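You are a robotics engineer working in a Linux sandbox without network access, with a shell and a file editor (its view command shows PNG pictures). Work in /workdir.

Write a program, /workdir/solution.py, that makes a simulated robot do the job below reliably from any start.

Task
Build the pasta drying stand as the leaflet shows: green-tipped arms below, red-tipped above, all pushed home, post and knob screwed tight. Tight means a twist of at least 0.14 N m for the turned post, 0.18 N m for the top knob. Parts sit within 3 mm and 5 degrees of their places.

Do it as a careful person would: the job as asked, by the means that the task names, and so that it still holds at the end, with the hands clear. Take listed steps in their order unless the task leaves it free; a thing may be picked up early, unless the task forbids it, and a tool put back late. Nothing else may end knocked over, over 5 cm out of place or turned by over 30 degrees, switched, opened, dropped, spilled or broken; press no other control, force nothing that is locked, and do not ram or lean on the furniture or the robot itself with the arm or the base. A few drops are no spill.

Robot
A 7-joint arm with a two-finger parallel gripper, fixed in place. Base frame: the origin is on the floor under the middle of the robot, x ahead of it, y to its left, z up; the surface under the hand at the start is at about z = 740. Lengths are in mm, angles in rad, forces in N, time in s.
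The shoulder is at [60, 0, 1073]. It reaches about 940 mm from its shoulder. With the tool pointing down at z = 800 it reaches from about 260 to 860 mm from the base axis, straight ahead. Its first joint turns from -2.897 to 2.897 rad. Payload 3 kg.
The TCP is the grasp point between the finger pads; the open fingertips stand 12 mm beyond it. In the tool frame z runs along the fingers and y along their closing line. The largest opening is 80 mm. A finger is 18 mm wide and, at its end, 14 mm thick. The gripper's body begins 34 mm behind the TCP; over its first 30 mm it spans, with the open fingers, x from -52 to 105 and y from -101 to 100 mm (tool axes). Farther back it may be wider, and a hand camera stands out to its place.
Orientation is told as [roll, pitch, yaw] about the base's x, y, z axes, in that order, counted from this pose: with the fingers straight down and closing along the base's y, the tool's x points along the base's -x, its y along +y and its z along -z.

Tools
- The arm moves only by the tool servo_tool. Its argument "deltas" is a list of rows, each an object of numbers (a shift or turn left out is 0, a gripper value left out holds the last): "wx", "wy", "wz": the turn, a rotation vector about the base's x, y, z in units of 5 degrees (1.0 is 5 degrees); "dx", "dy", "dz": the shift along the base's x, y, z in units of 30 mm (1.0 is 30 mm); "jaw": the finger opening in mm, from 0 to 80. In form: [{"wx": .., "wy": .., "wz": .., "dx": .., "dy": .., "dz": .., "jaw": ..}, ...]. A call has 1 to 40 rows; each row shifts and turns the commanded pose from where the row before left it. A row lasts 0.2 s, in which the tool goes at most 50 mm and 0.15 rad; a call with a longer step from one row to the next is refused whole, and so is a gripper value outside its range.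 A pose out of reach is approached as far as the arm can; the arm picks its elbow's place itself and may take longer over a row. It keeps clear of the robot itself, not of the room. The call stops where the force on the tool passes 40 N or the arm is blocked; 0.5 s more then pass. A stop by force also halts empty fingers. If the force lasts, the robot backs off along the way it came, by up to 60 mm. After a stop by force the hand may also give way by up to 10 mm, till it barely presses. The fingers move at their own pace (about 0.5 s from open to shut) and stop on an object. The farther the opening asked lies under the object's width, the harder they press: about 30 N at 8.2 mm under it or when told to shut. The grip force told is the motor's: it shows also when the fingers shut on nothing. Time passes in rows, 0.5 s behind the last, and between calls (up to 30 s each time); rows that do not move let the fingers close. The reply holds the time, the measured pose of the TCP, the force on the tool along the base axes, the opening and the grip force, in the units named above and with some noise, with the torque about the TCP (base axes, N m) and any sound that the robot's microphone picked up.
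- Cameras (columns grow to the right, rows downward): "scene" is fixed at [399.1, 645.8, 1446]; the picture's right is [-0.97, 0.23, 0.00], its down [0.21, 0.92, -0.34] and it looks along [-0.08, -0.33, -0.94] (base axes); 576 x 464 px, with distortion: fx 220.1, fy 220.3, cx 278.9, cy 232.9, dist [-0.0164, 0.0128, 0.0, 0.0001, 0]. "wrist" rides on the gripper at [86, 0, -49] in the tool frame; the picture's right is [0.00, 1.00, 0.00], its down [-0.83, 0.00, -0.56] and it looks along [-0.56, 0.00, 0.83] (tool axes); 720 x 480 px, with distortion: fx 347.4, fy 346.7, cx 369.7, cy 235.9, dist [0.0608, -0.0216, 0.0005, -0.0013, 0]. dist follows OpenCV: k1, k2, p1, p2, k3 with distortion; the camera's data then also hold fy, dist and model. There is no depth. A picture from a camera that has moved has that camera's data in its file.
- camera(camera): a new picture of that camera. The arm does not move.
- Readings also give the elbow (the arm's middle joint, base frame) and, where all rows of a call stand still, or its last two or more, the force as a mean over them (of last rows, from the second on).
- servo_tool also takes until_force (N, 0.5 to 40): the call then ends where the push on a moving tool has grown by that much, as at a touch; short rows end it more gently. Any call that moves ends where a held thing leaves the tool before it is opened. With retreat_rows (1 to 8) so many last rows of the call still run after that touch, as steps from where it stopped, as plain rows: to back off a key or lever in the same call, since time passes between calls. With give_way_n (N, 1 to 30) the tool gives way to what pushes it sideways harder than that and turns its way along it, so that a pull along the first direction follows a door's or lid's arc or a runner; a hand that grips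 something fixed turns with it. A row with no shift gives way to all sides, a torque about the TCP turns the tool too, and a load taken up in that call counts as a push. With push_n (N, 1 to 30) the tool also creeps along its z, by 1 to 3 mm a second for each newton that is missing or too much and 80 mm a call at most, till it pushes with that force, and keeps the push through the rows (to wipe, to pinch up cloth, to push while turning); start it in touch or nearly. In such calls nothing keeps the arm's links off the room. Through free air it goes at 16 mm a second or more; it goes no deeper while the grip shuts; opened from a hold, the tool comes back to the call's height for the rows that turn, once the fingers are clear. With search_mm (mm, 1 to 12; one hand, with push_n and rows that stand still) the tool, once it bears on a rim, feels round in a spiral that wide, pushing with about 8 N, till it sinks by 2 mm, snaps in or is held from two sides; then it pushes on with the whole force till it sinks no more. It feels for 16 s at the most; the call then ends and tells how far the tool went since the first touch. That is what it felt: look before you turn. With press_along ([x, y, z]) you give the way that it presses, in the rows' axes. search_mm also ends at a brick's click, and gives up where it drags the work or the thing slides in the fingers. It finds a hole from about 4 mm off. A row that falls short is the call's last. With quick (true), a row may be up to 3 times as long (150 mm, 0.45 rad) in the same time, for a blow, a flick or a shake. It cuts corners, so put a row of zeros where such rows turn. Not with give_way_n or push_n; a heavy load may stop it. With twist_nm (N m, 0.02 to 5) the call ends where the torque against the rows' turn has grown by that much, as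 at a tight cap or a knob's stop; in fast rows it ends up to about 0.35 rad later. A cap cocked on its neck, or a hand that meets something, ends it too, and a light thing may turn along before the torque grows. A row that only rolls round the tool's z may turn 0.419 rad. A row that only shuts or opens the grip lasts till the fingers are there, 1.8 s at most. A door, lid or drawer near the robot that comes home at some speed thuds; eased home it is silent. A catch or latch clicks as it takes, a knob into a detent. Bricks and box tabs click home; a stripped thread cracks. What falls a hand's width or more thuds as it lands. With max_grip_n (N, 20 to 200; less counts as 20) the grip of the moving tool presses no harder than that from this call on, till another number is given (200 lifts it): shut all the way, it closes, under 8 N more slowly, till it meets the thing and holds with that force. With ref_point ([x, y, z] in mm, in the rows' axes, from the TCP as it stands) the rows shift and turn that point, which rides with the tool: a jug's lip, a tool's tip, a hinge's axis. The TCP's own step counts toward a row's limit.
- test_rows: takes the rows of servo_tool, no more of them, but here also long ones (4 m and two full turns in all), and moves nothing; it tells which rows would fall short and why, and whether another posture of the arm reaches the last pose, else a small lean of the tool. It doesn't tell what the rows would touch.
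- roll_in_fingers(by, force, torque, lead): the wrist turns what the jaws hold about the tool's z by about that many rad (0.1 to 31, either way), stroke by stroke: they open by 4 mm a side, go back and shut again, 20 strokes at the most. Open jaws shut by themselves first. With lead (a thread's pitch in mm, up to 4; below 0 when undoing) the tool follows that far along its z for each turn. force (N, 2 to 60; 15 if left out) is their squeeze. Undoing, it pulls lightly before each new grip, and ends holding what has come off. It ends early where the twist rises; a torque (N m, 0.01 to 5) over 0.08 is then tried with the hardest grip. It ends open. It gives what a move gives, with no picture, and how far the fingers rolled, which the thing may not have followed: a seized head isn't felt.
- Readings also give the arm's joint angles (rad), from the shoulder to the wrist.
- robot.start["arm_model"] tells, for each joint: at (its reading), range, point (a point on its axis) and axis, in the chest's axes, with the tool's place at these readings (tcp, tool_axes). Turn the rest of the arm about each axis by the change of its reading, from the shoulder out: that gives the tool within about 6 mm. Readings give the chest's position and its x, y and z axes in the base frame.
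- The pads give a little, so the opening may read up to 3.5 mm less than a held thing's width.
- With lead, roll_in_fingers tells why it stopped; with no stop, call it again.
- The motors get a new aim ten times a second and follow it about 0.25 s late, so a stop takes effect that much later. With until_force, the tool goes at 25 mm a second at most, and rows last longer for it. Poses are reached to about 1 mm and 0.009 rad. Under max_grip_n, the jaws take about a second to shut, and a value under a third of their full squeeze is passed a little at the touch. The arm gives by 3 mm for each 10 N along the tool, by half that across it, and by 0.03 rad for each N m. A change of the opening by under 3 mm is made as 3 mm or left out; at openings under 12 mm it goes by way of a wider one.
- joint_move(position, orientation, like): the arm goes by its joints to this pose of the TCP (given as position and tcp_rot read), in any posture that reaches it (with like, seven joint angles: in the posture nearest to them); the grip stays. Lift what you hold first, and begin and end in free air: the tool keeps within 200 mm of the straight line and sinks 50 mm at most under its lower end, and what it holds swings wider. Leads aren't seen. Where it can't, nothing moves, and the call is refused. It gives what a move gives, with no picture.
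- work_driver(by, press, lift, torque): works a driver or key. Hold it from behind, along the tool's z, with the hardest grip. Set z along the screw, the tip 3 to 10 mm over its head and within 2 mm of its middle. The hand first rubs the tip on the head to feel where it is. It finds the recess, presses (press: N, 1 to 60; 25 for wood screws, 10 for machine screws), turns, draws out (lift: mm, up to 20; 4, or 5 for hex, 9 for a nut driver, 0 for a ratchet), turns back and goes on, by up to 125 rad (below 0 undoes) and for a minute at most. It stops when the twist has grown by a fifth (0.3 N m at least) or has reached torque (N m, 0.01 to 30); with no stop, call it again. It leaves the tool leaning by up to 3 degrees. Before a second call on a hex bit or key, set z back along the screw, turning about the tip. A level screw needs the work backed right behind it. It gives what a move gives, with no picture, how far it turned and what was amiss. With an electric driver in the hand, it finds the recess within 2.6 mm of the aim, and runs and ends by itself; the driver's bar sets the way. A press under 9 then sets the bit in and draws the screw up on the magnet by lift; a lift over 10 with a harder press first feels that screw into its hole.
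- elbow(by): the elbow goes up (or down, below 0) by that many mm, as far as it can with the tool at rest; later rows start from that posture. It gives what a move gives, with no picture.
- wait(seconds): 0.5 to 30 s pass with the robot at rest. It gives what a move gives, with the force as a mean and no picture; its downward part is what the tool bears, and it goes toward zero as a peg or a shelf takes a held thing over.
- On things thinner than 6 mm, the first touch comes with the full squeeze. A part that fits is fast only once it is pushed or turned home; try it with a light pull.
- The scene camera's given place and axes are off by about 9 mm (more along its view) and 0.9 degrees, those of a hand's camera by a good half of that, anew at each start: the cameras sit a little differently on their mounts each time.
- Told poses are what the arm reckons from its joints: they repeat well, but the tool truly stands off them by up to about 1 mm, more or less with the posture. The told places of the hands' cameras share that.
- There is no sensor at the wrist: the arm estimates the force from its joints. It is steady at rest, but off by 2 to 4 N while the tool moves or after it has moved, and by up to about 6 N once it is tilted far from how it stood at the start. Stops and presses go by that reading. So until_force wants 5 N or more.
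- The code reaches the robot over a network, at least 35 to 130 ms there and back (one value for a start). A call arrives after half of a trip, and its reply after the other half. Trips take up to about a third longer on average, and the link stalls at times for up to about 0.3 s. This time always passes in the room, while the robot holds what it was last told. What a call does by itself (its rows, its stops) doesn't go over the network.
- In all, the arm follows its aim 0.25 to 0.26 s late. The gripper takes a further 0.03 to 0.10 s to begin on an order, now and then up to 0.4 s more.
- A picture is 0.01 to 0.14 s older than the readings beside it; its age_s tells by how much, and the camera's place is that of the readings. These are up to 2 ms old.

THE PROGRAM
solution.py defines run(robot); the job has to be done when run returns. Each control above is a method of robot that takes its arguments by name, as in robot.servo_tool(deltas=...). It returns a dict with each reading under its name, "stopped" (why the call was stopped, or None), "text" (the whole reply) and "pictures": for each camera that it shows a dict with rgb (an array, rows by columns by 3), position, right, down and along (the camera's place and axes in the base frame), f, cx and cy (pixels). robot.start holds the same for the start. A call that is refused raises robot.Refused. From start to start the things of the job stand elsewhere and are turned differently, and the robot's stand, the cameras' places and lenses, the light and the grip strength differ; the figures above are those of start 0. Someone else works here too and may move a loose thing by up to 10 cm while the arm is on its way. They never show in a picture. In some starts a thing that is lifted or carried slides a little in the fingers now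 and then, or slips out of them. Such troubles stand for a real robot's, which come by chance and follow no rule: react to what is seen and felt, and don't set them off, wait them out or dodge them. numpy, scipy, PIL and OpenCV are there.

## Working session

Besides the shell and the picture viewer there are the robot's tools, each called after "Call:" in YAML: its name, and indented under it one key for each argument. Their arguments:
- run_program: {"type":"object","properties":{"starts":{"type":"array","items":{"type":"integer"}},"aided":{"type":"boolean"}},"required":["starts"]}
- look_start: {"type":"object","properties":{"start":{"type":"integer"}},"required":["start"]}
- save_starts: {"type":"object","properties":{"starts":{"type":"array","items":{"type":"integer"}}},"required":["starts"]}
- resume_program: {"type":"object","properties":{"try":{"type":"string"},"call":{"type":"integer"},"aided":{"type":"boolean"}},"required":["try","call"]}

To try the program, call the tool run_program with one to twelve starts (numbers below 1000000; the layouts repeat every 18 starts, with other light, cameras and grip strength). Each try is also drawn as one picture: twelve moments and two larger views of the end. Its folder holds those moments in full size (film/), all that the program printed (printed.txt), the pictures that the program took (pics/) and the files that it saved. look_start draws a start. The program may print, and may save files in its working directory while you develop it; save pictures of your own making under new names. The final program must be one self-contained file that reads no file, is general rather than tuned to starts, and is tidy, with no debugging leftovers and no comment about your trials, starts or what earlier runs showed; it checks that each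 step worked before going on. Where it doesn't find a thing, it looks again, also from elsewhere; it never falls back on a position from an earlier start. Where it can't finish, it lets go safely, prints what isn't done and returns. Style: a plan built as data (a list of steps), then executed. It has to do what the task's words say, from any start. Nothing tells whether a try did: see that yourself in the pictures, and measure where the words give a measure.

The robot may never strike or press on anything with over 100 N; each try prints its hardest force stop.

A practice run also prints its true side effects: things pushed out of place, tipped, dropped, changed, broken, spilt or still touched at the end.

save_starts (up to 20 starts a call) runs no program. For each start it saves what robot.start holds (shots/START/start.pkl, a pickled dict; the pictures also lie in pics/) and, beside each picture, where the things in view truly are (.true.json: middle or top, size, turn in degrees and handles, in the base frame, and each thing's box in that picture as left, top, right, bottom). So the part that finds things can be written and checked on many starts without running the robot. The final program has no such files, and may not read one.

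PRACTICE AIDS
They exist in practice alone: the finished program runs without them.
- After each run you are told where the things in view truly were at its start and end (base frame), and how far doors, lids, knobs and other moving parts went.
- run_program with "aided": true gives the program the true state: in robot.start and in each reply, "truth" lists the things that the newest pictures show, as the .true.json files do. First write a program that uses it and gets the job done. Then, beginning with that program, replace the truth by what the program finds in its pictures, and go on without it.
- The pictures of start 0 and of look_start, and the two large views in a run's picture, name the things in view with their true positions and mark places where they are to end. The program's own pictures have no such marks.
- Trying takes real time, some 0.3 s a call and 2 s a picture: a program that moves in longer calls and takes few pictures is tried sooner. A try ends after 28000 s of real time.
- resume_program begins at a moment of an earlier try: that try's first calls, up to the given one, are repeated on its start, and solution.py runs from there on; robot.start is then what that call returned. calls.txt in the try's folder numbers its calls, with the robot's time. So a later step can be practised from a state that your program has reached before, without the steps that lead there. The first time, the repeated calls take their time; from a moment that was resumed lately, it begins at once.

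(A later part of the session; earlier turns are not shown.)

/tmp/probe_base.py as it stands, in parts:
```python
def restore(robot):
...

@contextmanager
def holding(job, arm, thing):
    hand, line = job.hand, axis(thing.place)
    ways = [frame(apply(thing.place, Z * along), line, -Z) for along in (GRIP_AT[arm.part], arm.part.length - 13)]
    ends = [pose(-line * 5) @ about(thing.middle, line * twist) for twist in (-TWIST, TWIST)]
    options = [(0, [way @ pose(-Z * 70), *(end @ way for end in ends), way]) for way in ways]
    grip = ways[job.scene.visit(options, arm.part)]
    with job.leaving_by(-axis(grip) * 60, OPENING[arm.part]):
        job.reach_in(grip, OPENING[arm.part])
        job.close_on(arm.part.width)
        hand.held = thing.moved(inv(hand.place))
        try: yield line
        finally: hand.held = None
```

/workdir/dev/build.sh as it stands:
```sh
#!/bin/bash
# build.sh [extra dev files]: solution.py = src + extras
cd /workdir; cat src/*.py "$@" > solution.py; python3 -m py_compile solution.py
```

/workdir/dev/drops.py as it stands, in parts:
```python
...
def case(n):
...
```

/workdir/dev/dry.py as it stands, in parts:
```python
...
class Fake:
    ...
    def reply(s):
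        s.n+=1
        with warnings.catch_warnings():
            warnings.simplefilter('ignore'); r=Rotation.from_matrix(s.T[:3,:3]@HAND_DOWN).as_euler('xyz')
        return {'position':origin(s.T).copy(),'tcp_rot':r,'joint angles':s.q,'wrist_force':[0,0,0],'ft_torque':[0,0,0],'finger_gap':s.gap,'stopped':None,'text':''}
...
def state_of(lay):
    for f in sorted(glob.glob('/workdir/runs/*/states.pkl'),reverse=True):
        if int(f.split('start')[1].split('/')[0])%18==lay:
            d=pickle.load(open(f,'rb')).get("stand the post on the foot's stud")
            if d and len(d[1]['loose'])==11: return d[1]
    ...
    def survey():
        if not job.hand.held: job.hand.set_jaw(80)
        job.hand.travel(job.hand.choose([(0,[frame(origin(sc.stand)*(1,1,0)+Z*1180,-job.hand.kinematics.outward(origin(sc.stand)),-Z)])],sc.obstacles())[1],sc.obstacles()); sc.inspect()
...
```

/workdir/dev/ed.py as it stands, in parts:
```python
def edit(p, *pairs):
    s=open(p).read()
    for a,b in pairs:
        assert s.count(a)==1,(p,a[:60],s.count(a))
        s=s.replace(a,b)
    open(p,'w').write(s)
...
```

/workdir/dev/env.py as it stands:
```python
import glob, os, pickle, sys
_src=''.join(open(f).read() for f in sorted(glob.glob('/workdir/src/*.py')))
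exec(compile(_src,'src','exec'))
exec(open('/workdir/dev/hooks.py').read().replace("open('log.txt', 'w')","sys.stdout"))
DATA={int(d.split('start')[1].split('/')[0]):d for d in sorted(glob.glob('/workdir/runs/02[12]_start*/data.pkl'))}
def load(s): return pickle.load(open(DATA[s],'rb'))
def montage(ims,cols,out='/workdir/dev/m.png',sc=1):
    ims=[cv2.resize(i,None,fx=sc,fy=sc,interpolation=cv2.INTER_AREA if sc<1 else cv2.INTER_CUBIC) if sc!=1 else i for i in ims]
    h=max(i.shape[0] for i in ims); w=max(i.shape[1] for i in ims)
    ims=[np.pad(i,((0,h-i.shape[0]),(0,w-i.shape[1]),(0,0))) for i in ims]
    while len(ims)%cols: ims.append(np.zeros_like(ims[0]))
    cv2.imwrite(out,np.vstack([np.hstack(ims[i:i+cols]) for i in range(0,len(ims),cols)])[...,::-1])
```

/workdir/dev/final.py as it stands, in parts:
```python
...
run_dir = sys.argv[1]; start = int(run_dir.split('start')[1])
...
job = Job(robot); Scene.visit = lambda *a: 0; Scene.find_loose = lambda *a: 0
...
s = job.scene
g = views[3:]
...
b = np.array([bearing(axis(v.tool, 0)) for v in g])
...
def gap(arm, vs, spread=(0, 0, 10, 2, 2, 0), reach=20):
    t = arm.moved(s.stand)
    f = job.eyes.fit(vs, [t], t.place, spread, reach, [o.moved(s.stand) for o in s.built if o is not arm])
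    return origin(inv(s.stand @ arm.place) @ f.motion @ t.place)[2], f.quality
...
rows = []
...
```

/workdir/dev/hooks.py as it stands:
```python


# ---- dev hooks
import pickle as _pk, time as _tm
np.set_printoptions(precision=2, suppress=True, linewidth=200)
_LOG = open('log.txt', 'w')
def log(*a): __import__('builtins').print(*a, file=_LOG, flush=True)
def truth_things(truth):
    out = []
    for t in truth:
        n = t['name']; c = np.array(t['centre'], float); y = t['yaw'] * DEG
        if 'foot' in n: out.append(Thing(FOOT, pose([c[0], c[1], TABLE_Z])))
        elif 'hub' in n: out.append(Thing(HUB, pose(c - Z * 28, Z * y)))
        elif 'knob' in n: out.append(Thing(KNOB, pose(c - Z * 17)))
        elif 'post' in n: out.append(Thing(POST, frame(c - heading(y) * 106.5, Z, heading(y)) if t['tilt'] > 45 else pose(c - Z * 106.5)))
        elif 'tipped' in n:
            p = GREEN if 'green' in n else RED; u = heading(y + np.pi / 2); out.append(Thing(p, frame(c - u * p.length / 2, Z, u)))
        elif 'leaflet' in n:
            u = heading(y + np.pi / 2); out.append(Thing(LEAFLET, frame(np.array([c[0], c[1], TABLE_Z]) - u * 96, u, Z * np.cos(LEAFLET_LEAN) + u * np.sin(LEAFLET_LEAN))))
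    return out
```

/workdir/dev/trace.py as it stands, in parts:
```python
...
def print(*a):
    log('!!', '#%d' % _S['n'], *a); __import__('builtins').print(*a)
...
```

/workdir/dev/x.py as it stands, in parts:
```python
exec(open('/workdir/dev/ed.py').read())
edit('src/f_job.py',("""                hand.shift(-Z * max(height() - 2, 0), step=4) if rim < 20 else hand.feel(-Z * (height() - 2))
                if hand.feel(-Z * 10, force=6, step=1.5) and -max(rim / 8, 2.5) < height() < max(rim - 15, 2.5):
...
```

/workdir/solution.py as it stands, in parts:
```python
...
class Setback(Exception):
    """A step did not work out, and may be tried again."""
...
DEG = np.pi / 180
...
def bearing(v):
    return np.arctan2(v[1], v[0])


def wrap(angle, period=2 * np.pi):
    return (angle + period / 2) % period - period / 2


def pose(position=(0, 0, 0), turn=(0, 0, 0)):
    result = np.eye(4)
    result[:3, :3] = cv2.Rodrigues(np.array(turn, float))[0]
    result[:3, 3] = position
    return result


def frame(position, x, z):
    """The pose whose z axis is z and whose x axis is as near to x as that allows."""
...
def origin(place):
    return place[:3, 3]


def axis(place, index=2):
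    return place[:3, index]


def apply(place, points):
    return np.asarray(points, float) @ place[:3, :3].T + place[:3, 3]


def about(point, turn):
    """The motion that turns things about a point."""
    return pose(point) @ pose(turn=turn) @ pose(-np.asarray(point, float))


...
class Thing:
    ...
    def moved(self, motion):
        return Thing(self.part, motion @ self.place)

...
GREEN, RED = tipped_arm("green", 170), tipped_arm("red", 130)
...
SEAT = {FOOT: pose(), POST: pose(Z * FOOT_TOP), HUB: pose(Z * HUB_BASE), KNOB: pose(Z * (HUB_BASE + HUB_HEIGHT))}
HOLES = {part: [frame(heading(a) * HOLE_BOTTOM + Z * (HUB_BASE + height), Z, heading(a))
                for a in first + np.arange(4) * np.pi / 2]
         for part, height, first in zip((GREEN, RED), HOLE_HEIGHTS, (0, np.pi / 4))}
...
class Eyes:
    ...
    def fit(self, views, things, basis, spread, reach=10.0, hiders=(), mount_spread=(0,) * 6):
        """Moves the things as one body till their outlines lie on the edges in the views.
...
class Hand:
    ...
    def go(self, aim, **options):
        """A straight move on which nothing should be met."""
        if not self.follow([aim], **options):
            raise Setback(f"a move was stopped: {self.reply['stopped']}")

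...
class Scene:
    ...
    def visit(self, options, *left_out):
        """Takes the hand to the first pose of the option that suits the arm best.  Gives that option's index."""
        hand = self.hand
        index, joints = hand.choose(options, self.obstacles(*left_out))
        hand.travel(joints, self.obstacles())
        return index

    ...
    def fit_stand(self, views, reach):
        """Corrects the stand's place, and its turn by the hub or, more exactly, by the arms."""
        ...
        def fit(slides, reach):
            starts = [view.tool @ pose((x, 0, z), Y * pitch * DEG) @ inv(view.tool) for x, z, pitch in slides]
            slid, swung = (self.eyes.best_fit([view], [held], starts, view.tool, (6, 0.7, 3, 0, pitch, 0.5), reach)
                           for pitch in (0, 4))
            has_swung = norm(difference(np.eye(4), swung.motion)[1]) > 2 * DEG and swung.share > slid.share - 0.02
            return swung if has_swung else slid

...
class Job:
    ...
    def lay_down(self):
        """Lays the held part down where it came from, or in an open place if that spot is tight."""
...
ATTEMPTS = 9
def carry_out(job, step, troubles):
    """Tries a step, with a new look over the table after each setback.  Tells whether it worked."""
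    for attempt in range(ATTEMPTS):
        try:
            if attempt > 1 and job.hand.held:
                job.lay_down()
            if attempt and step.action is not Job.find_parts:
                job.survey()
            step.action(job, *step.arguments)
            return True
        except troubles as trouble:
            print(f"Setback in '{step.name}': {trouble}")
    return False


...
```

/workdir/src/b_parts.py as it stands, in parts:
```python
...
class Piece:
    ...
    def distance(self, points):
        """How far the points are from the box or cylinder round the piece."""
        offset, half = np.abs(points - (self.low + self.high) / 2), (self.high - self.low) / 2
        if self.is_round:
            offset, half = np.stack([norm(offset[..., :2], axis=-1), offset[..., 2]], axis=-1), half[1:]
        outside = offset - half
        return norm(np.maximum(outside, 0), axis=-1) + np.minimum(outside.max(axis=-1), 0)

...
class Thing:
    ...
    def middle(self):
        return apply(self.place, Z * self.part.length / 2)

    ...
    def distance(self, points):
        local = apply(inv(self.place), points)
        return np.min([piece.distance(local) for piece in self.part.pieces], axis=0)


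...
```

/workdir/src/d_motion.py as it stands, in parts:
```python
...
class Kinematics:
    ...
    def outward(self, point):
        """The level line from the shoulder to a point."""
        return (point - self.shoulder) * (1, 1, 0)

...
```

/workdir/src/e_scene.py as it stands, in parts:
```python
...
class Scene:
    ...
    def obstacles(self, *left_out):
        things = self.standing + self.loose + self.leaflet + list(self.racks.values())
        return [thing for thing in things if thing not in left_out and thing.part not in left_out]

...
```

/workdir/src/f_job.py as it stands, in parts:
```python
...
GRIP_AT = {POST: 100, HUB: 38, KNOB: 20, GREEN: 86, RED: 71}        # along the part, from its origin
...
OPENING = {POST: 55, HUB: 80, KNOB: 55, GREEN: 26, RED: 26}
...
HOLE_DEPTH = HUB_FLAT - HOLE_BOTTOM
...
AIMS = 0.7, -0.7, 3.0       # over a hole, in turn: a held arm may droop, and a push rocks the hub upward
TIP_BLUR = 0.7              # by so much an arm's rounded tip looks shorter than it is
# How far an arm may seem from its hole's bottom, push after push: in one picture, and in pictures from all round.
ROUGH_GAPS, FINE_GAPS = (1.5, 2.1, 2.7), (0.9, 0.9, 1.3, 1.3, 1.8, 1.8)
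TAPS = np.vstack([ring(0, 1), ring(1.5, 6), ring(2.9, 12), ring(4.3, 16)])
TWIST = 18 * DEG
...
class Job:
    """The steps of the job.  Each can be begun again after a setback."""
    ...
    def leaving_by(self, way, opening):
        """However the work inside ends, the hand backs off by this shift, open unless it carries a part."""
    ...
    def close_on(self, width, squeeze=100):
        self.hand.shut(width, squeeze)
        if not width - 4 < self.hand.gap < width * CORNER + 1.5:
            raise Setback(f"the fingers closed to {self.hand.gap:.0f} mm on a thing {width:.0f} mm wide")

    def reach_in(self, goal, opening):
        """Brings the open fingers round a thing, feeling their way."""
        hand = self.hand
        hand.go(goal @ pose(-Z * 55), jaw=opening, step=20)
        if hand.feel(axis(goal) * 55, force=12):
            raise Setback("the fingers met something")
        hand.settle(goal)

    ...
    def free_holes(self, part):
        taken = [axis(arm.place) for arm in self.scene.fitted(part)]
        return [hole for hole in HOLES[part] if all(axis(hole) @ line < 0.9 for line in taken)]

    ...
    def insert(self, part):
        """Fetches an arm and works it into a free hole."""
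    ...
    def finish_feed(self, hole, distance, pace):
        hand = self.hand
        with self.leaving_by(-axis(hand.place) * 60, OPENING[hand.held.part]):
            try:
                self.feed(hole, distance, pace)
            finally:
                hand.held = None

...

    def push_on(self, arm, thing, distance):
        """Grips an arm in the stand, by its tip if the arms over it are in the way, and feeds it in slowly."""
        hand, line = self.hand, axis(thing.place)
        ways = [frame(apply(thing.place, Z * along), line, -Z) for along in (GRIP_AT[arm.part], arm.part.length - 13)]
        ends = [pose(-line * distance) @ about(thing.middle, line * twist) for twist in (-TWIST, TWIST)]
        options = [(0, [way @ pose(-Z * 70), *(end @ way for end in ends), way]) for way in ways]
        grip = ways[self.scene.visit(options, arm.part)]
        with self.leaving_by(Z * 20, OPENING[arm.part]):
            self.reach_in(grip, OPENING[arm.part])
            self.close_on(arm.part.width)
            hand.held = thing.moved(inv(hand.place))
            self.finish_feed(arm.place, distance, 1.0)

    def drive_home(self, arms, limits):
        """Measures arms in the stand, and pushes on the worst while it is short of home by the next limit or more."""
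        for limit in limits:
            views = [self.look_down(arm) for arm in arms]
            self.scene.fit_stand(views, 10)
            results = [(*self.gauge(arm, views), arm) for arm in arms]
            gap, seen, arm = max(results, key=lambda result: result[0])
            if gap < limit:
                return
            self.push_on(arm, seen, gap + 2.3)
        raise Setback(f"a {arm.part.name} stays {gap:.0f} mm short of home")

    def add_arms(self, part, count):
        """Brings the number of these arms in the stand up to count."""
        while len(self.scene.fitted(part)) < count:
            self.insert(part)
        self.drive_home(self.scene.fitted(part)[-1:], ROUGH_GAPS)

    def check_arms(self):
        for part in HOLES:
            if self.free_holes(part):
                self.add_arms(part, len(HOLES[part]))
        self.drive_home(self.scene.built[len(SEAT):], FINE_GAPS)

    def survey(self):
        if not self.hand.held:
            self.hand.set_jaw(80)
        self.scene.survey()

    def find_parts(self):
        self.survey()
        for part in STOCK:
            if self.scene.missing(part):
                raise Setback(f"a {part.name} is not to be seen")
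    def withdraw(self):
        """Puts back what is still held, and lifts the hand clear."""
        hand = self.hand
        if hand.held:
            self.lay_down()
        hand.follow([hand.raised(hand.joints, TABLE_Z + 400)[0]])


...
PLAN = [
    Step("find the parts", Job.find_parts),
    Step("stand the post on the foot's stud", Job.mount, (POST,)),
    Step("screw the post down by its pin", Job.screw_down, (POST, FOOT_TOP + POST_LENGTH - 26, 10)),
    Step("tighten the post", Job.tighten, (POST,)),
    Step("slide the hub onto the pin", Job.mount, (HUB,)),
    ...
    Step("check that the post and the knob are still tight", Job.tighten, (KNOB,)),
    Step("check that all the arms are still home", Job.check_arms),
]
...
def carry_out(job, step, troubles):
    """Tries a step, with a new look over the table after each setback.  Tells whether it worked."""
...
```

```bash
cd /workdir && cp bak/solution_071.py solution.py
cat > dev/skew.py <<'EOF'
# skew.py RUN : per arm side/droop from the last 8 pictures (all views; own row's 4 views only)
src = open('/workdir/dev/final.py').read().split('def gap(')[0]
exec(src)
def meas(arms, vs):
    s.fit_stand(vs, 10); rows = []
    for arm in arms:
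        t = arm.moved(s.stand)
        f = job.eyes.fit(vs, [t], t.place, (0, 0, 10, 2, 2, 0), 20, [o.moved(s.stand) for o in s.built if o is not arm]); m = t.moved(f.motion)
        rows.append((-np.degrees(np.arcsin(axis(m.place)[2])), np.degrees(wrap(bearing(axis(m.place)) - bearing(axis(t.place)))), *(inv(t.place) @ np.r_[m.middle, 1])[:2]))
    return np.array(rows)
a = meas(s.built[4:], g); b = meas(s.built[4:8], g[:4])
F = lambda a: ' '.join('%4.1f' % x for x in a)
print(run_dir[-3:], 'droop', F(a[:, 0]), '| side', F(a[:, 1]), '| side mm', F(a[:, 3]), '| 4 views droop', F(b[:, 0]))
EOF
for r in runs/07[123]_start*; do timeout 100 python3 dev/skew.py $(basename $r) 2>&1 | tail -1; done
```

```text
443 droop  0.9  0.6  0.4  0.2  2.2  2.3  2.4  2.5 | side -0.0  0.1 -0.7 -0.3  0.2 -0.4  0.1 -0.4 | side mm  0.0 -0.1  1.0  0.5 -0.3  0.5 -0.1  0.4 | 4 views droop  0.9  0.5  0.3  0.2
444 droop  0.8  0.9  0.4  0.6  2.5  2.5  2.5  2.4 | side -0.0 -0.2  0.2  0.4  0.2 -0.0 -0.5  0.0 | side mm  0.0  0.3 -0.3 -0.5 -0.2  0.0  0.5 -0.0 | 4 views droop  0.8  0.9  0.4  0.7
445 droop  0.8  2.3  2.2  0.9  2.5  2.4  2.2  2.5 | side -0.0  0.1  0.6 -0.1  1.8  2.0  0.5 -0.6 | side mm  0.0 -0.1 -0.8  0.1 -2.0 -2.2 -0.6  0.6 | 4 views droop  0.7  2.2  2.1  0.8
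446 droop  0.5  0.4  0.3 -0.1  2.2  2.3  2.3  2.3 | side  0.0 -0.5 -0.0  0.1  0.2 -0.1 -0.5  0.1 | side mm -0.1  0.8  0.1 -0.2 -0.3  0.2  0.6 -0.2 | 4 views droop  0.6  0.5  0.3 -0.2
447 droop  1.9  0.6  0.9  0.5  2.4  2.4  2.6  2.4 | side -0.2  0.4 -0.1 -0.0 -0.3  0.6 -0.8  1.3 | side mm  0.3 -0.5  0.2  0.0  0.4 -0.7  0.9 -1.5 | 4 views droop  1.8  0.6  0.9  0.4
459 droop  0.6  0.6  0.8  0.4  2.4  2.4  2.0  2.4 | side -0.2 -0.1  0.2  0.1  1.4  0.8  0.2  0.3 | side mm  0.3  0.1 -0.3 -0.1 -1.5 -0.9 -0.3 -0.3 | 4 views droop  0.5  0.5  0.8  0.4
448 droop  0.5  0.6  0.4  0.8  2.5  2.7  2.5  2.5 | side  0.2  0.1 -0.2 -0.3 -0.7  0.5  0.7  0.8 | side mm -0.3 -0.1  0.3  0.4  0.8 -0.5 -0.7 -0.9 | 4 views droop  0.5  0.6  0.3  0.8
449 droop  0.6  0.4  0.4  0.6  2.3  2.4  2.3  2.3 | side -1.7 -0.4  0.1  0.0  0.1 -0.3  0.0 -0.2 | side mm  2.5  0.6 -0.2 -0.0 -0.2  0.3 -0.0  0.2 | 4 views droop  0.7  0.4  0.4  0.6
450 droop  0.6  1.0  0.6  0.8  2.5  2.4  2.5  2.5 | side  0.1  0.3 -0.2 -0.3 -0.2  0.1 -0.9 -0.3 | side mm -0.2 -0.4  0.3  0.5  0.3 -0.1  1.1  0.3 | 4 views droop  0.5  1.0  0.6  0.6
451 droop  0.8  0.4  0.4  0.0  2.3  2.5  2.6  2.6 | side -0.0 -0.4  0.2  0.2  0.9  0.3  0.1 -0.2 | side mm  0.0  0.6 -0.3 -0.3 -1.0 -0.4 -0.1  0.3 | 4 views droop  0.8  0.5  0.5  0.1
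452 droop  0.8  0.5  0.7  0.5  2.5  2.5  2.4  2.4 | side -0.1  0.9  0.1 -0.1 -0.2  0.3 -0.2  0.0 | side mm  0.1 -1.3 -0.1  0.2  0.2 -0.3  0.2 -0.0 | 4 views droop  0.7  0.4  0.8  0.6
453 droop  0.9  0.6  0.6 -0.2  2.5  2.5  2.6  2.5 | side -0.1  0.2  0.1 -0.1 -0.1 -0.1  0.2 -0.0 | side mm  0.2 -0.2 -0.1  0.2  0.1  0.1 -0.3  0.0 | 4 views droop  0.9  0.6  0.6 -0.3
454 droop  2.2  1.0  2.3  2.2  2.4  2.4  2.5  2.4 | side  0.1 -0.1 -0.0  0.1 -1.5 -0.1  0.5 -0.5 | side mm -0.1  0.2  0.0 -0.1  1.7  0.1 -0.6  0.5 | 4 views droop  2.3  1.1  2.3  2.2
455 droop  0.5  0.6  0.3  0.4  2.2  2.2  2.2  2.3 | side  0.8  0.0 -0.1 -0.8 -1.5 -0.2 -0.0  1.2 | side mm -1.1 -0.1  0.2  1.1  1.7  0.2  0.0 -1.3 | 4 views droop  0.5  0.6  0.3  0.4
456 droop  0.7  0.2  2.3  0.1  2.3  2.4  2.4  2.3 | side -0.2  0.2  0.6  0.1  0.2  0.3  0.5  0.7 | side mm  0.3 -0.3 -1.0 -0.2 -0.2 -0.3 -0.5 -0.8 | 4 views droop  0.4  0.2  2.2 -0.0
457 droop  0.6  2.1  0.4  1.9  2.3  2.2  2.4  2.4 | side  0.3 -0.0  0.3 -0.1  0.3  0.1 -0.4 -0.2 | side mm -0.4  0.1 -0.5  0.1 -0.3 -0.1  0.5  0.2 | 4 views droop  0.6  2.2  0.5  1.9
458 droop  0.6  0.8  2.3 -0.0  2.3  2.4  2.3  2.4 | side  0.0 -0.1  0.3  0.1  1.1 -0.1  1.0 -0.4 | side mm -0.1  0.1 -0.5 -0.1 -1.3  0.1 -1.1  0.4 | 4 views droop  0.7  0.9  2.3 -0.0
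460 droop  0.7  2.3  0.6  0.7  2.4  2.5  2.5  2.3 | side -0.1 -0.0 -0.0  0.1 -0.3  0.3  0.2 -0.5 | side mm  0.1  0.0  0.0 -0.1  0.4 -0.3 -0.3  0.6 | 4 views droop  0.8  2.1  0.5  0.6
```

```bash
cd /workdir && cat dev/ed.py && diff -r src bak/src_071 && python3 - <<'EOF'
import sys; sys.path.insert(0, 'dev')
from ed import edit
edit('src/f_job.py',
('''TAPS = np.vstack''', '''SKEWS = np.array([1.3, 1.3, 1.6, 2.0, 2.6]) * DEG       # how far an arm may stand askew in its hole, try after try
TAPS = np.vstack'''),
('''    def push_on(self, arm, thing, distance):
        """Grips an arm in the stand, by its tip if the arms over it are in the way, and feeds it in slowly."""
        hand, line = self.hand, axis(thing.place)
        ways = [frame(apply(thing.place, Z * along), line, -Z) for along in (GRIP_AT[arm.part], arm.part.length - 13)]
        ends = [pose(-line * distance) @ about(thing.middle, line * twist) for twist in (-TWIST, TWIST)]
        options = [(0, [way @ pose(-Z * 70), *(end @ way for end in ends), way]) for way in ways]
        grip = ways[self.scene.visit(options, arm.part)]
        with self.leaving_by(Z * 20, OPENING[arm.part]):
            self.reach_in(grip, OPENING[arm.part])
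            self.close_on(arm.part.width)
            hand.held = thing.moved(inv(hand.place))
            self.finish_feed(arm.place, distance, 1.0)

    def drive_home(self, arms, limits):
        """Measures arms in the stand, and pushes on the worst while it is short of home by the next limit or more."""
''', '''    @contextmanager
    def holding(self, thing, spots, motions):
        """Holds an arm in the stand from above, at one of these spots along it that leaves room for the motions."""
        part = thing.part
        ways = [frame(apply(thing.place, Z * along), axis(thing.place), -Z) for along in spots]
        options = [(0, [way @ pose(-Z * 70), *(motion @ way for motion in motions), way]) for way in ways]
        grip = ways[self.scene.visit(options, part)]
        with self.leaving_by(Z * 50, OPENING[part]):
            self.reach_in(grip, OPENING[part])
            self.close_on(part.width)
            yield

    def push_on(self, arm, thing, distance):
        """Grips an arm in the stand, by its tip if the arms over it are in the way, and feeds it in slowly."""
        hand, line = self.hand, axis(thing.place)
        ends = [pose(-line * distance) @ about(thing.middle, line * twist) for twist in (-TWIST, TWIST)]
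        with self.holding(thing, (GRIP_AT[arm.part], arm.part.length - TIP_GRIP), ends):
            hand.held = thing.moved(inv(hand.place))
            self.finish_feed(arm.place, distance, 1.0)

    def skew(self, arm, thing):
        """The turn that sets an arm in line with its hole.  The red ones fit loosely, and hang low in any case."""
        turn = np.cross(axis(thing.place), axis(self.scene.stand @ arm.place))
        return turn * Z if arm.part is RED else turn

    def straighten(self, thing, turn):
        """Takes an arm in the stand by its tip and turns it within the play of its hole, bearing lightly inward."""
        motion = pose(-axis(thing.place) * 0.8) @ about(apply(thing.place, Z * HOLE_DEPTH / 2), turn)
        with suppress(NoRoom), self.holding(thing, [thing.part.length - TIP_GRIP], [motion]):
            self.hand.go(motion @ self.hand.aim, step=1)

    def drive_home(self, arms, limits):
        """Measures arms in the stand, and pushes on the worst while it is short of home by the next limit or more.

        Gives the arms as they are seen in the end."""
'''),
('''            if gap < limit:
                return
            self.push_on''', '''            if gap < limit:
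                return [seen for _, seen, _ in results]
            self.push_on'''),
('''    def check_arms(self):
        for part in HOLES:
            if self.free_holes(part):
                self.add_arms(part, len(HOLES[part]))
        self.drive_home(self.scene.built[len(SEAT):], FINE_GAPS)
''', '''    def check_arms(self):
        """Sees to it that all the arms are in the stand, home and straight."""
        for part in HOLES:
            if self.free_holes(part):
                self.add_arms(part, len(HOLES[part]))
        arms = self.scene.built[len(SEAT):]
        for limit in SKEWS:
            turns = [(seen, self.skew(arm, seen)) for arm, seen in zip(arms, self.drive_home(arms, FINE_GAPS))]
            askew = [(seen, turn) for seen, turn in turns if norm(turn) > limit]
            if not askew:
                return
            for seen, turn in askew:
                self.straighten(seen, turn)
        raise Setback("an arm stays askew in its hole")
'''),
('''TIP_BLUR = 0.7 ''', '''TIP_GRIP = 13               # from an arm's outer end
TIP_BLUR = 0.7 '''),
('''"check that all the arms are still home"''', '''"check that all the arms are still home, and set them straight"'''))
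EOF
cat > /tmp/probe9.py <<'EOF'
def run(robot):
    job = restore(robot); sk = job.skew; out = []; st = job.straighten; dh = job.gauge; gaps = []
    def gauge(arm, views):
        r = dh(arm, views); gaps.append(r[0])
        if len(gaps) == 8: print('gaps ', ' '.join('%4.1f' % x for x in gaps)); gaps.clear()
        return r
    def skew(arm, seen):
        t = sk(arm, seen); out.append((-np.degrees(np.arcsin(axis(seen.place)[2])), -t[2] / DEG))
        if len(out) == 8:
            print('droop', ' '.join('%4.1f' % x for x, _ in out), '| side', ' '.join('%4.1f' % x for _, x in out), '| stand', origin(job.scene.stand)[:2].round(1), round(bearing(axis(job.scene.stand, 0)) / DEG, 1)); out.clear()
        return t
    def straighten(seen, turn):
        t0 = job.hand.reply['t']; st(seen, turn); print('  straighten', seen.part.name, round(norm(turn) / DEG, 1), 'took', round(job.hand.reply['t'] - t0))
    job.skew, job.straighten, job.gauge = skew, straighten, gauge
    print(carry_out(job, PLAN[-1], (Setback, robot.Refused)))
    job.withdraw()
EOF
cp /tmp/probe9.py dev/probe_last_step.py; echo 073_start457 > /tmp/which; dev/build.sh dev/hooks.py dev/probe_base.py dev/probe_last_step.py; awk 'length>120' src/*.py; tail -1 runs/071_start445/calls.txt runs/072_start449/calls.txt runs/073_start454/calls.txt 2>/dev/null || for r in 071_start445 072_start449 073_start454; do tail -n1 runs/$r/calls.txt; done
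```

```text
def edit(p, *pairs):
    s=open(p).read()
    for a,b in pairs:
        assert s.count(a)==1,(p,a[:60],s.count(a))
        s=s.replace(a,b)
    open(p,'w').write(s)
def cut(p,start,end,new):
    s=open(p).read(); i=s.index(start); j=s.index(end,i) if end else len(s); open(p,'w').write(s[:i]+new+s[j:])
641 1289.0 s servo_tool
609 1206.1 s servo_tool
742 1413.8 s servo_tool
```

Call:
resume_program:
  try: "073_start457"
  call: 588

```text
start 457: the program ran to its end; ended at 1355 s after 85 calls; force stops 0; side effects: none; picture: runs/077_start457/film.png
truly, at the start (base frame, mm): marble foot middle [213.0, 412.0, 758.0], turned -61.0 degrees; arm hub middle [329.0, 552.0, 768.0], turned 21.0 degrees; long green-tipped arm middle [-20.0, 819.0, 764.0], turned -45.0 degrees; long green-tipped arm middle [10.0, 789.0, 764.0], turned -45.0 degrees; long green-tipped arm middle [39.0, 759.0, 764.0], turned -45.0 degrees; long green-tipped arm middle [69.0, 730.0, 764.0], turned -45.0 degrees; short red-tipped arm middle [447.0, 352.0, 764.0], turned -45.0 degrees; short red-tipped arm middle [477.0, 323.0, 764.0], turned -45.0 degrees; short red-tipped arm middle [506.0, 293.0, 764.0], turned -45.0 degrees; short red-tipped arm middle [536.0, 263.0, 764.0], turned -45.0 degrees; turned post middle [182.0, 712.0, 758.0], turned 67.0 degrees; top knob middle [283.0, 620.0, 757.0], turned 157.0 degrees
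truly, at the end (base frame, mm): marble foot middle [197.0, 519.0, 758.0], turned -60.0 degrees; arm hub middle [198.0, 520.0, 935.0], turned 23.0 degrees; long green-tipped arm middle [161.0, 605.0, 920.0], turned 23.0 degrees; long green-tipped arm middle [113.0, 482.0, 921.0], turned 114.0 degrees; long green-tipped arm middle [283.0, 556.0, 920.0], turned -67.0 degrees; long green-tipped arm middle [235.0, 435.0, 921.0], turned -156.0 degrees; short red-tipped arm middle [130.0, 546.0, 943.0], turned 69.0 degrees; short red-tipped arm middle [224.0, 587.0, 943.0], turned -22.0 degrees; short red-tipped arm middle [170.0, 452.0, 943.0], turned 158.0 degrees; short red-tipped arm middle [265.0, 493.0, 943.0], turned -112.0 degrees; turned post middle [197.0, 519.0, 869.0], turned 102.0 degrees; top knob middle [197.0, 519.0, 980.0], turned 171.0 degrees
gaps  -0.1 -0.0 -0.3  0.0  0.1  0.1 -0.2  0.3
droop  0.7  2.2  0.5  2.0  2.4  2.3  2.4  2.4 | side  0.3 -0.1  0.3 -0.1  0.2  0.1 -0.5 -0.2 | stand [198.5 519.6] -66.8
  straighten green-tipped arm 2.2 took 21
  straighten green-tipped arm 2.0 took 21
gaps  -0.2 -0.1 -0.3 -0.0  0.0  0.1 -0.1  0.3
droop  0.6  0.9  0.6  0.9  2.4  2.3  2.4  2.5 | side  0.2 -0.2  0.3 -0.1  0.2  0.2 -0.4 -0.2 | stand [198.5 519.5] -66.8
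True
```

```bash
cd /workdir && cat dev/dry.py; echo 071_start445 > /tmp/which
```

```text
"""kinematic dry run: python dev/dry.py seed layouts..."""
exec(open('/workdir/dev/vw.py').read())
import json, time, types, traceback
class Fake:
    class Refused(Exception): pass
    def __init__(s,lay):
        s.start=dict(pickle.load(open(f'/workdir/shots/{lay}/start.pkl','rb')),stopped=None); s.k=Kinematics(s.start); s.q=np.array(s.start['joint angles']); s.gap=80; s.notes=[]; s.n=0
        s.T=s.k.forward(s.q[None])[0][0]
    def reply(s):
        s.n+=1
        with warnings.catch_warnings():
            warnings.simplefilter('ignore'); r=Rotation.from_matrix(s.T[:3,:3]@HAND_DOWN).as_euler('xyz')
        return {'position':origin(s.T).copy(),'tcp_rot':r,'joint angles':s.q,'wrist_force':[0,0,0],'ft_torque':[0,0,0],'finger_gap':s.gap,'stopped':None,'text':''}
    def servo_tool(s,deltas,**k):
        bad=0
        for d in deltas:
            s.T=pose(np.array([d['dx'],d['dy'],d['dz']])*30)@about(origin(s.T),np.array([d['wx'],d['wy'],d['wz']])*5*DEG)@s.T
            q,ok=s.k.solve([s.T],s.q[None],0.02); s.q=q[0]; bad+=not ok[0]
            if 'jaw' in d: s.gap=d['jaw']
        if bad: s.notes.append('short@%s:%s'%(s.step[:22],traceback.extract_stack()[-4].name))
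        return s.reply()
    def joint_move(s,position,orientation,like): s.q=np.array(like); s.T=s.k.forward(s.q[None])[0][0]; return s.reply()
def state_of(lay):
    for f in sorted(glob.glob('/workdir/runs/*/states.pkl'),reverse=True):
        if int(f.split('start')[1].split('/')[0])%18==lay:
            d=pickle.load(open(f,'rb')).get("stand the post on the foot's stud")
            if d and len(d[1]['loose'])==11: return d[1]
Eyes.look=lambda s: None
Hand.check_hold=lambda s: None
Hand.roll=lambda s,**k:(40,'x')
def _feel(s,by,**k):
    if by[2]==-60 and s.held:
        b=part_balls(s.held.moved(s.aim)); by=-Z*min((b[:,2]-(b[:,3] if s.held.moved(s.aim).lying else 0)).min()-TABLE_Z,60)
    s.shift(by); return False
Hand.feel=_feel
Scene.foot_shift=lambda s,v,limit=0: np.zeros(3)
Scene.check_hold=lambda s,v: 0
Scene.locate=lambda s,t: np.eye(4)
Scene.seen_hold=lambda s,v,l=0: s.hand.held.place
Scene.fit_stand=lambda s,v,r: None
def _inspect(s,reach=0): [s.look_at(apply(s.stand,Z*FOOT_TOP),yaw,310,110 if s.hand.held else 0) for yaw in (-80,0,80)]
Scene.inspect=_inspect; Scene.confirm_top=lambda s:(s.inspect(),0)[1]
Eyes.fit=lambda s,*a,**k: Fit(np.eye(4),{'a':1},1)
def _close(s,w,squeeze=0): s.hand.set_jaw(w)
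Job.close_on=_close
Job.lower=lambda s,goal,rim: s.hand.go(goal@inv(s.hand.held.place))
Job.arm_gap=lambda s,h: 10
Scene.clings=lambda s,t: False
def _wring(s,part,point): s.hand.go(about(point,-Z*STROKE)@s.hand.aim); return 1
Job.wring=_wring
_gauge=Job.gauge
def _g(s,arm,views):
    g,t=_gauge(s,arm,views); arm.flip=not getattr(arm,'flip',False)
    return (4,t.moved(pose(axis(t.place)*4))) if PUSH and arm.flip else (g,t)
Job.gauge=_g; PUSH=os.environ.get('PUSH')
def dry(lay,rng,jitter):
    d=state_of(lay)
    if d is None: return print(lay,'no state')
    r=Fake(lay); job=Job(r); sc=job.scene; L=lambda ts:[Thing(PARTS[n],p) for n,p in ts]
    sc.stand,sc.table,sc.loose,sc.leaflet=d['stand'],d['table'],L(d['loose']),L(d['leaflet']); foot=Thing(FOOT,sc.stand)
    for part in (GREEN,RED):
        f=[t for t in sc.loose if t.part is part]
        sc.racks[part]=Thing(RACK,frame(np.mean([t.middle for t in f],axis=0)*(1,1,0)+Z*TABLE_Z,axis(f[0].place),Z))
    if jitter: 
        thing=[t for t in sc.loose if t.part in SEAT][rng.integers(3)]
        for _ in range(50):
            new=thing.moved(pose(heading(rng.uniform(0,7))*rng.uniform(30,100))@about(thing.middle,Z*rng.uniform(-.4,.4)))
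            if min(o.distance(part_balls(new)[:,:3]).min() for o in sc.obstacles(thing))>new.part.width/2+15: thing.place=new.place; break
    def survey():
        if not job.hand.held: job.hand.set_jaw(80)
        job.hand.travel(job.hand.choose([(0,[frame(origin(sc.stand)*(1,1,0)+Z*1180,-job.hand.kinematics.outward(origin(sc.stand)),-Z)])],sc.obstacles())[1],sc.obstacles()); sc.inspect()
    job.survey=survey
    t0=time.time()
    for step in PLAN:
        r.step=step.name
        for attempt in range(3):
            try:
                if attempt: survey()
                step.action(job,*step.arguments); break
            except Setback as e: r.notes.append('%s: %s (%s)'%(step.name[:26],e,'>'.join(f.name for f in traceback.extract_tb(e.__traceback__)[1:-1])))
        else: r.notes.append('FAILED'); break
        if jitter and step.action in (Job.tighten,Job.make_room): sc.stand=pose([*rng.uniform(-6,6,2),0])@sc.stand@pose(turn=Z*rng.uniform(-6,3)*DEG)
    print(lay,'%.0fs'%(time.time()-t0),'moved %.0f'%norm(origin(sc.stand)-origin(foot.place)),'reach %.0f'%norm(r.k.outward(origin(sc.stand))),'; '.join(dict.fromkeys(r.notes)),flush=True)
if __name__=='__main__':
    seed=int(sys.argv[1])
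    for lay in [int(a) for a in sys.argv[2:]] or range(18): dry(lay,np.random.default_rng(seed*100+lay),seed)
```

Call:
resume_program:
  try: "071_start445"
  call: 641

```text
start 445: the program ran to its end; ended at 1649 s after 192 calls; force stops 0; side effects: none; picture: runs/078_start445/film.png
truly, at the start (base frame, mm): marble foot middle [320.0, 542.0, 758.0], turned -48.0 degrees; arm hub middle [235.0, 315.0, 768.0], turned 150.0 degrees; long green-tipped arm middle [-20.0, 819.0, 764.0], turned -45.0 degrees; long green-tipped arm middle [10.0, 789.0, 764.0], turned -45.0 degrees; long green-tipped arm middle [39.0, 759.0, 764.0], turned -45.0 degrees; long green-tipped arm middle [69.0, 730.0, 764.0], turned -45.0 degrees; short red-tipped arm middle [447.0, 352.0, 764.0], turned -45.0 degrees; short red-tipped arm middle [477.0, 323.0, 764.0], turned -45.0 degrees; short red-tipped arm middle [506.0, 293.0, 764.0], turned -45.0 degrees; short red-tipped arm middle [536.0, 263.0, 764.0], turned -45.0 degrees; turned post middle [140.0, 692.0, 758.0], turned -122.0 degrees; top knob middle [259.0, 677.0, 757.0], turned 106.0 degrees; leaflet middle [518.0, 718.0, 873.0], turned -50.0 degrees
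truly, at the end (base frame, mm): marble foot middle [240.0, 560.0, 758.0], turned -40.0 degrees; arm hub middle [240.0, 559.0, 935.0], turned 114.0 degrees; long green-tipped arm middle [202.0, 644.0, 921.0], turned 24.0 degrees; long green-tipped arm middle [156.0, 521.0, 919.0], turned 114.0 degrees; long green-tipped arm middle [325.0, 597.0, 921.0], turned -66.0 degrees; long green-tipped arm middle [278.0, 475.0, 921.0], turned -156.0 degrees; short red-tipped arm middle [172.0, 585.0, 943.0], turned 69.0 degrees; short red-tipped arm middle [266.0, 628.0, 943.0], turned -20.0 degrees; short red-tipped arm middle [215.0, 491.0, 943.0], turned 159.0 degrees; short red-tipped arm middle [308.0, 533.0, 943.0], turned -111.0 degrees; turned post middle [240.0, 560.0, 869.0], turned -11.0 degrees; top knob middle [240.0, 560.0, 980.0], turned 113.0 degrees; leaflet middle [518.0, 718.0, 873.0], turned -50.0 degrees
gaps  -0.1 -0.1 -0.0 -0.2  0.5  0.1  0.1  0.1
droop  0.9  2.3  2.2  0.8  2.5  2.4  2.2  2.5 | side -0.0  0.0  0.5 -0.1  1.7  1.9  0.5 -0.6 | stand [240.1 559.1] -65.7
  straighten green-tipped arm 2.3 took 22
  straighten green-tipped arm 2.3 took 22
  straighten red-tipped arm 1.7 took 14
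  straighten red-tipped arm 1.9 took 24
gaps  -0.1 -0.1 -0.1 -0.1  0.2 -0.0  0.0  0.1
droop  0.7  1.7  1.6  0.8  2.4  2.5  2.3  2.4 | side  0.0 -0.1  0.1 -0.1 -0.0  0.5  0.1 -0.5 | stand [240.1 559.1] -65.7
  straighten green-tipped arm 1.7 took 22
  straighten green-tipped arm 1.6 took 19
gaps  -0.1 -0.1 -0.1 -0.2  0.1  0.1  0.0  0.1
droop  0.8  1.8  0.7  0.8  2.5  2.5  2.3  2.4 | side  0.0 -0.1  0.2 -0.1  0.0  0.5  0.1 -0.5 | stand [240.1 559.1] -65.7
  straighten green-tipped arm 1.8 took 19
gaps  -0.2 -0.3 -0.0 -0.2  0.1 -0.0  0.0  0.2
droop  0.8  0.3  1.5  0.8  2.4  2.4  2.3  2.4 | side  0.0 -0.1  0.2 -0.1  0.0  0.4  0.1 -0.6 | stand [240.  559.1] -65.7
True
```

```bash
cd /workdir; python3 - <<'EOF'
s = open('dev/dry.py').read()
s = s.replace("def dry(lay,rng,jitter):", '''if os.environ.get('SKEW'):
    def _skew(s, arm, thing):
        arm.done = getattr(arm, 'done', 0) + 1
        return (np.cross(axis(thing.place), Z) + Z) * 2 * DEG * (arm.done == 1)
    Job.skew = _skew
    _holding = Job.holding
    @contextmanager
    def _h(s, thing, spots, motions):
        try:
            with _holding(s, thing, spots, motions): yield
        except NoRoom as e:
            s.hand.robot.notes.append('no straighten %s %.0f: %s' % (thing.part.name[:3], wrap(bearing(axis(thing.place)) - bearing(s.hand.kinematics.outward(origin(s.scene.stand)))) / DEG, e)); raise
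    Job.holding = _h
def dry(lay,rng,jitter):''')
open('dev/dry.py', 'w').write(s)
EOF
head -5 dev/vw.py; (SKEW=1 timeout 550 python3 dev/dry.py 1 0 1 2 3 4 5 6 7 8 > /tmp/d1.txt 2>&1 &  SKEW=1 timeout 550 python3 dev/dry.py 1 9 10 11 12 13 14 15 16 17 > /tmp/d2.txt 2>&1; wait); cat /tmp/d1.txt /tmp/d2.txt | cut -c1-250
```

```text
exec(open('/workdir/dev/env.py').read())
PARTS={p.name:p for p in (FOOT,POST,HUB,KNOB,GREEN,RED,LEAFLET,RACK)}
class views:
    def __init__(s,run): s.D={d['n']:d for d in pickle.load(open(glob.glob(f'/workdir/runs/{run}/views.pkl')[0],'rb'))}; s.log=open(glob.glob(f'/workdir/runs/{run}/log.txt')[0]).read()
    def __iter__(s): return iter(s.D)
0 14s moved 22 reach 586 
1 14s moved 23 reach 573 
2 14s moved 178 reach 598 
3 13s moved 12 reach 582 
4 14s moved 52 reach 528 
5 14s moved 13 reach 574 
6 13s moved 57 reach 564 
7 14s moved 104 reach 532 
8 15s moved 21 reach 530 
9 15s moved 4 reach 532 
10 15s moved 94 reach 534 
11 14s moved 9 reach 517 
12 14s moved 173 reach 542 
13 14s moved 81 reach 589 
14 15s moved 148 reach 528 
15 14s moved 112 reach 592 
16 14s moved 124 reach 542 
17 15s moved 96 reach 538 
```

```bash
cd /workdir && cat dev/env.py | head -5; sed -i 's/            with _holding(s, thing, spots, motions): yield/            with _holding(s, thing, spots, motions): s.hand.robot.held = getattr(s.hand.robot, "held", 0) + 1; yield/; s/'"'"'moved %.0f'"'"'%norm/getattr(r,"held",0),'"'"'moved %.0f'"'"'%norm/' dev/dry.py; (SKEW=1 timeout 550 python3 dev/dry.py 2 > /tmp/d1.txt 2>&1 &  SKEW=1 timeout 550 python3 dev/dry.py 3 > /tmp/d2.txt 2>&1; wait); cat /tmp/d1.txt /tmp/d2.txt | cut -c1-200; dev/build.sh; awk 'length>120' solution.py; python3 -m pyflakes solution.py 2>/dev/null; cp solution.py bak/solution_079.py; cp -r src bak/src_079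; diff bak/solution_071.py solution.py
```

```text
import glob, os, pickle, sys
_src=''.join(open(f).read() for f in sorted(glob.glob('/workdir/src/*.py')))
exec(compile(_src,'src','exec'))
exec(open('/workdir/dev/hooks.py').read().replace("open('log.txt', 'w')","sys.stdout"))
DATA={int(d.split('start')[1].split('/')[0]):d for d in sorted(glob.glob('/workdir/runs/02[12]_start*/data.pkl'))}
0 13s 8 moved 23 reach 559 
1 13s 8 moved 22 reach 578 
2 13s 8 moved 179 reach 599 
3 12s 8 moved 21 reach 560 
4 12s 8 moved 44 reach 520 
5 13s 8 moved 3 reach 580 
6 15s 8 moved 70 reach 603 
7 14s 8 moved 102 reach 529 
8 14s 8 moved 28 reach 538 
9 13s 8 moved 9 reach 537 
10 14s 8 moved 92 reach 533 
11 14s 8 moved 24 reach 535 
12 14s 8 moved 166 reach 536 
13 13s 8 moved 75 reach 594 
14 14s 8 moved 144 reach 529 
15 14s 8 moved 102 reach 599 
16 13s 8 moved 124 reach 533 
17 13s 8 moved 91 reach 533 
0 13s 8 moved 17 reach 573 
1 12s 8 moved 27 reach 583 
2 13s 8 moved 186 reach 597 
3 12s 8 moved 10 reach 575 
4 13s 8 moved 45 reach 520 
5 14s 8 moved 15 reach 574 
6 14s 8 moved 73 reach 578 
7 14s 8 moved 110 reach 536 
8 14s 8 moved 24 reach 532 
9 13s 8 moved 14 reach 539 
10 14s 8 moved 85 reach 528 
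11 14s 8 moved 13 reach 531 
12 15s 8 moved 164 reach 529 
13 13s 8 moved 76 reach 598 
14 13s 8 moved 155 reach 540 
15 13s 8 moved 119 reach 604 
16 13s 8 moved 123 reach 535 
17 2s 0 moved 0 reach 443 stand the post on the foot: there is no room for the hand (mount>set_on>visit); FAILED
1193a1194
> TIP_GRIP = 13               # from an arm's outer end
1196a1198
> SKEWS = np.array([1.3, 1.3, 1.6, 2.0, 2.6]) * DEG       # how far an arm may stand askew in its hole, try after try
1634a1637,1648
>     @contextmanager
>     def holding(self, thing, spots, motions):
>         """Holds an arm in the stand from above, at one of these spots along it that leaves room for the motions."""
>         part = thing.part
>         ways = [frame(apply(thing.place, Z * along), axis(thing.place), -Z) for along in spots]
>         options = [(0, [way @ pose(-Z * 70), *(motion @ way for motion in motions), way]) for way in ways]
>         grip = ways[self.scene.visit(options, part)]
>         with self.leaving_by(Z * 50, OPENING[part]):
>             self.reach_in(grip, OPENING[part])
>             self.close_on(part.width)
>             yield
> 
1638d1651
<         ways = [frame(apply(thing.place, Z * along), line, -Z) for along in (GRIP_AT[arm.part], arm.part.length - 13)]
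1640,1644c1653
<         options = [(0, [way @ pose(-Z * 70), *(end @ way for end in ends), way]) for way in ways]
<         grip = ways[self.scene.visit(options, arm.part)]
<         with self.leaving_by(Z * 20, OPENING[arm.part]):
<             self.reach_in(grip, OPENING[arm.part])
<             self.close_on(arm.part.width)
---
>         with self.holding(thing, (GRIP_AT[arm.part], arm.part.length - TIP_GRIP), ends):
1647a1657,1667
>     def skew(self, arm, thing):
>         """The turn that sets an arm in line with its hole.  The red ones fit loosely, and hang low in any case."""
>         turn = np.cross(axis(thing.place), axis(self.scene.stand @ arm.place))
>         return turn * Z if arm.part is RED else turn
> 
>     def straighten(self, thing, turn):
>         """Takes an arm in the stand by its tip and turns it within the play of its hole, bearing lightly inward."""
>         motion = pose(-axis(thing.place) * 0.8) @ about(apply(thing.place, Z * HOLE_DEPTH / 2), turn)
>         with suppress(NoRoom), self.holding(thing, [thing.part.length - TIP_GRIP], [motion]):
>             self.hand.go(motion @ self.hand.aim, step=1)
> 
1649c1669,1671
<         """Measures arms in the stand, and pushes on the worst while it is short of home by the next limit or more."""
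---
>         """Measures arms in the stand, and pushes on the worst while it is short of home by the next limit or more.
> 
>         Gives the arms as they are seen in the end."""
1656c1678
<                 return
---
>                 return [seen for _, seen, _ in results]
1666a1689
>         """Sees to it that all the arms are in the stand, home and straight."""
1670c1693,1701
<         self.drive_home(self.scene.built[len(SEAT):], FINE_GAPS)
---
>         arms = self.scene.built[len(SEAT):]
>         for limit in SKEWS:
>             turns = [(seen, self.skew(arm, seen)) for arm, seen in zip(arms, self.drive_home(arms, FINE_GAPS))]
>             askew = [(seen, turn) for seen, turn in turns if norm(turn) > limit]
>             if not askew:
>                 return
>             for seen, turn in askew:
>                 self.straighten(seen, turn)
>         raise Setback("an arm stays askew in its hole")
1713c1744
<     Step("check that all the arms are still home", Job.check_arms),
---
>     Step("check that all the arms are still home, and set them straight", Job.check_arms),
```

```bash
cd /workdir && cat > /tmp/look17.py <<'EOF'
import sys; sys.argv = ['x']
src = open('/workdir/dev/dry.py').read().split("if __name__")[0]
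exec(src)
_set = Job.set_on
def set_on(s, part):
    try: return _set(s, part)
    except NoRoom:
        sc = s.scene
        print('stand', origin(sc.stand).round(), 'held', s.hand.held and (origin(s.hand.held.place).round(), axis(s.hand.held.place).round(2)))
        for t in sc.obstacles():
            if t.part not in HOLES: print('  ', t.part.name, t.middle.round(), round(float(t.distance(origin(sc.stand) + Z * 20))))
        raise
Job.set_on = set_on
d = state_of(17); print([(n, origin(p).round()) for n, p in d['loose'] if 'arm' not in n])
dry(17, np.random.default_rng(317), 3)
EOF
timeout 200 python3 /tmp/look17.py | head -14
```

```text
[('post', array([-36., 644., 758.])), ('hub', array([574., 372., 740.])), ('knob', array([326., 549., 740.]))]
stand [287. 380. 740.] held (array([-70.,  -0.,  -7.]), array([0.99, 0.  , 0.1 ]))
   foot [287. 380. 751.] -2
   hub [574. 372. 768.] 258
   knob [326. 549. 757.] 157
   leaflet [595. 630. 871.] 327
   rack [130. 667. 752.] 240
   rack [596. 201. 752.] 270
stand [287. 380. 740.] held (array([-70.,  -0.,  -7.]), array([0.99, 0.  , 0.1 ]))
   foot [287. 380. 751.] -2
   hub [574. 372. 768.] 258
   knob [326. 549. 757.] 157
   leaflet [595. 630. 871.] 327
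   rack [130. 667. 752.] 240
```

```bash
cd /workdir && python3 - <<'EOF'
s = open('dev/dry.py').read()
s = s.replace("for attempt in range(3):", "for attempt in range(ATTEMPTS):").replace("                if attempt: survey()\n", "                if attempt > 1 and job.hand.held: job.lay_down()\n                if attempt: survey()\n")
open('dev/dry.py', 'w').write(s)
EOF
SKEW=1 timeout 300 python3 dev/dry.py 3 17; cmp solution.py bak/solution_079.py && echo clean
```

```text
17 16s 8 moved 83 reach 526 stand the post on the foot: there is no room for the hand (mount>set_on>visit)
clean
```

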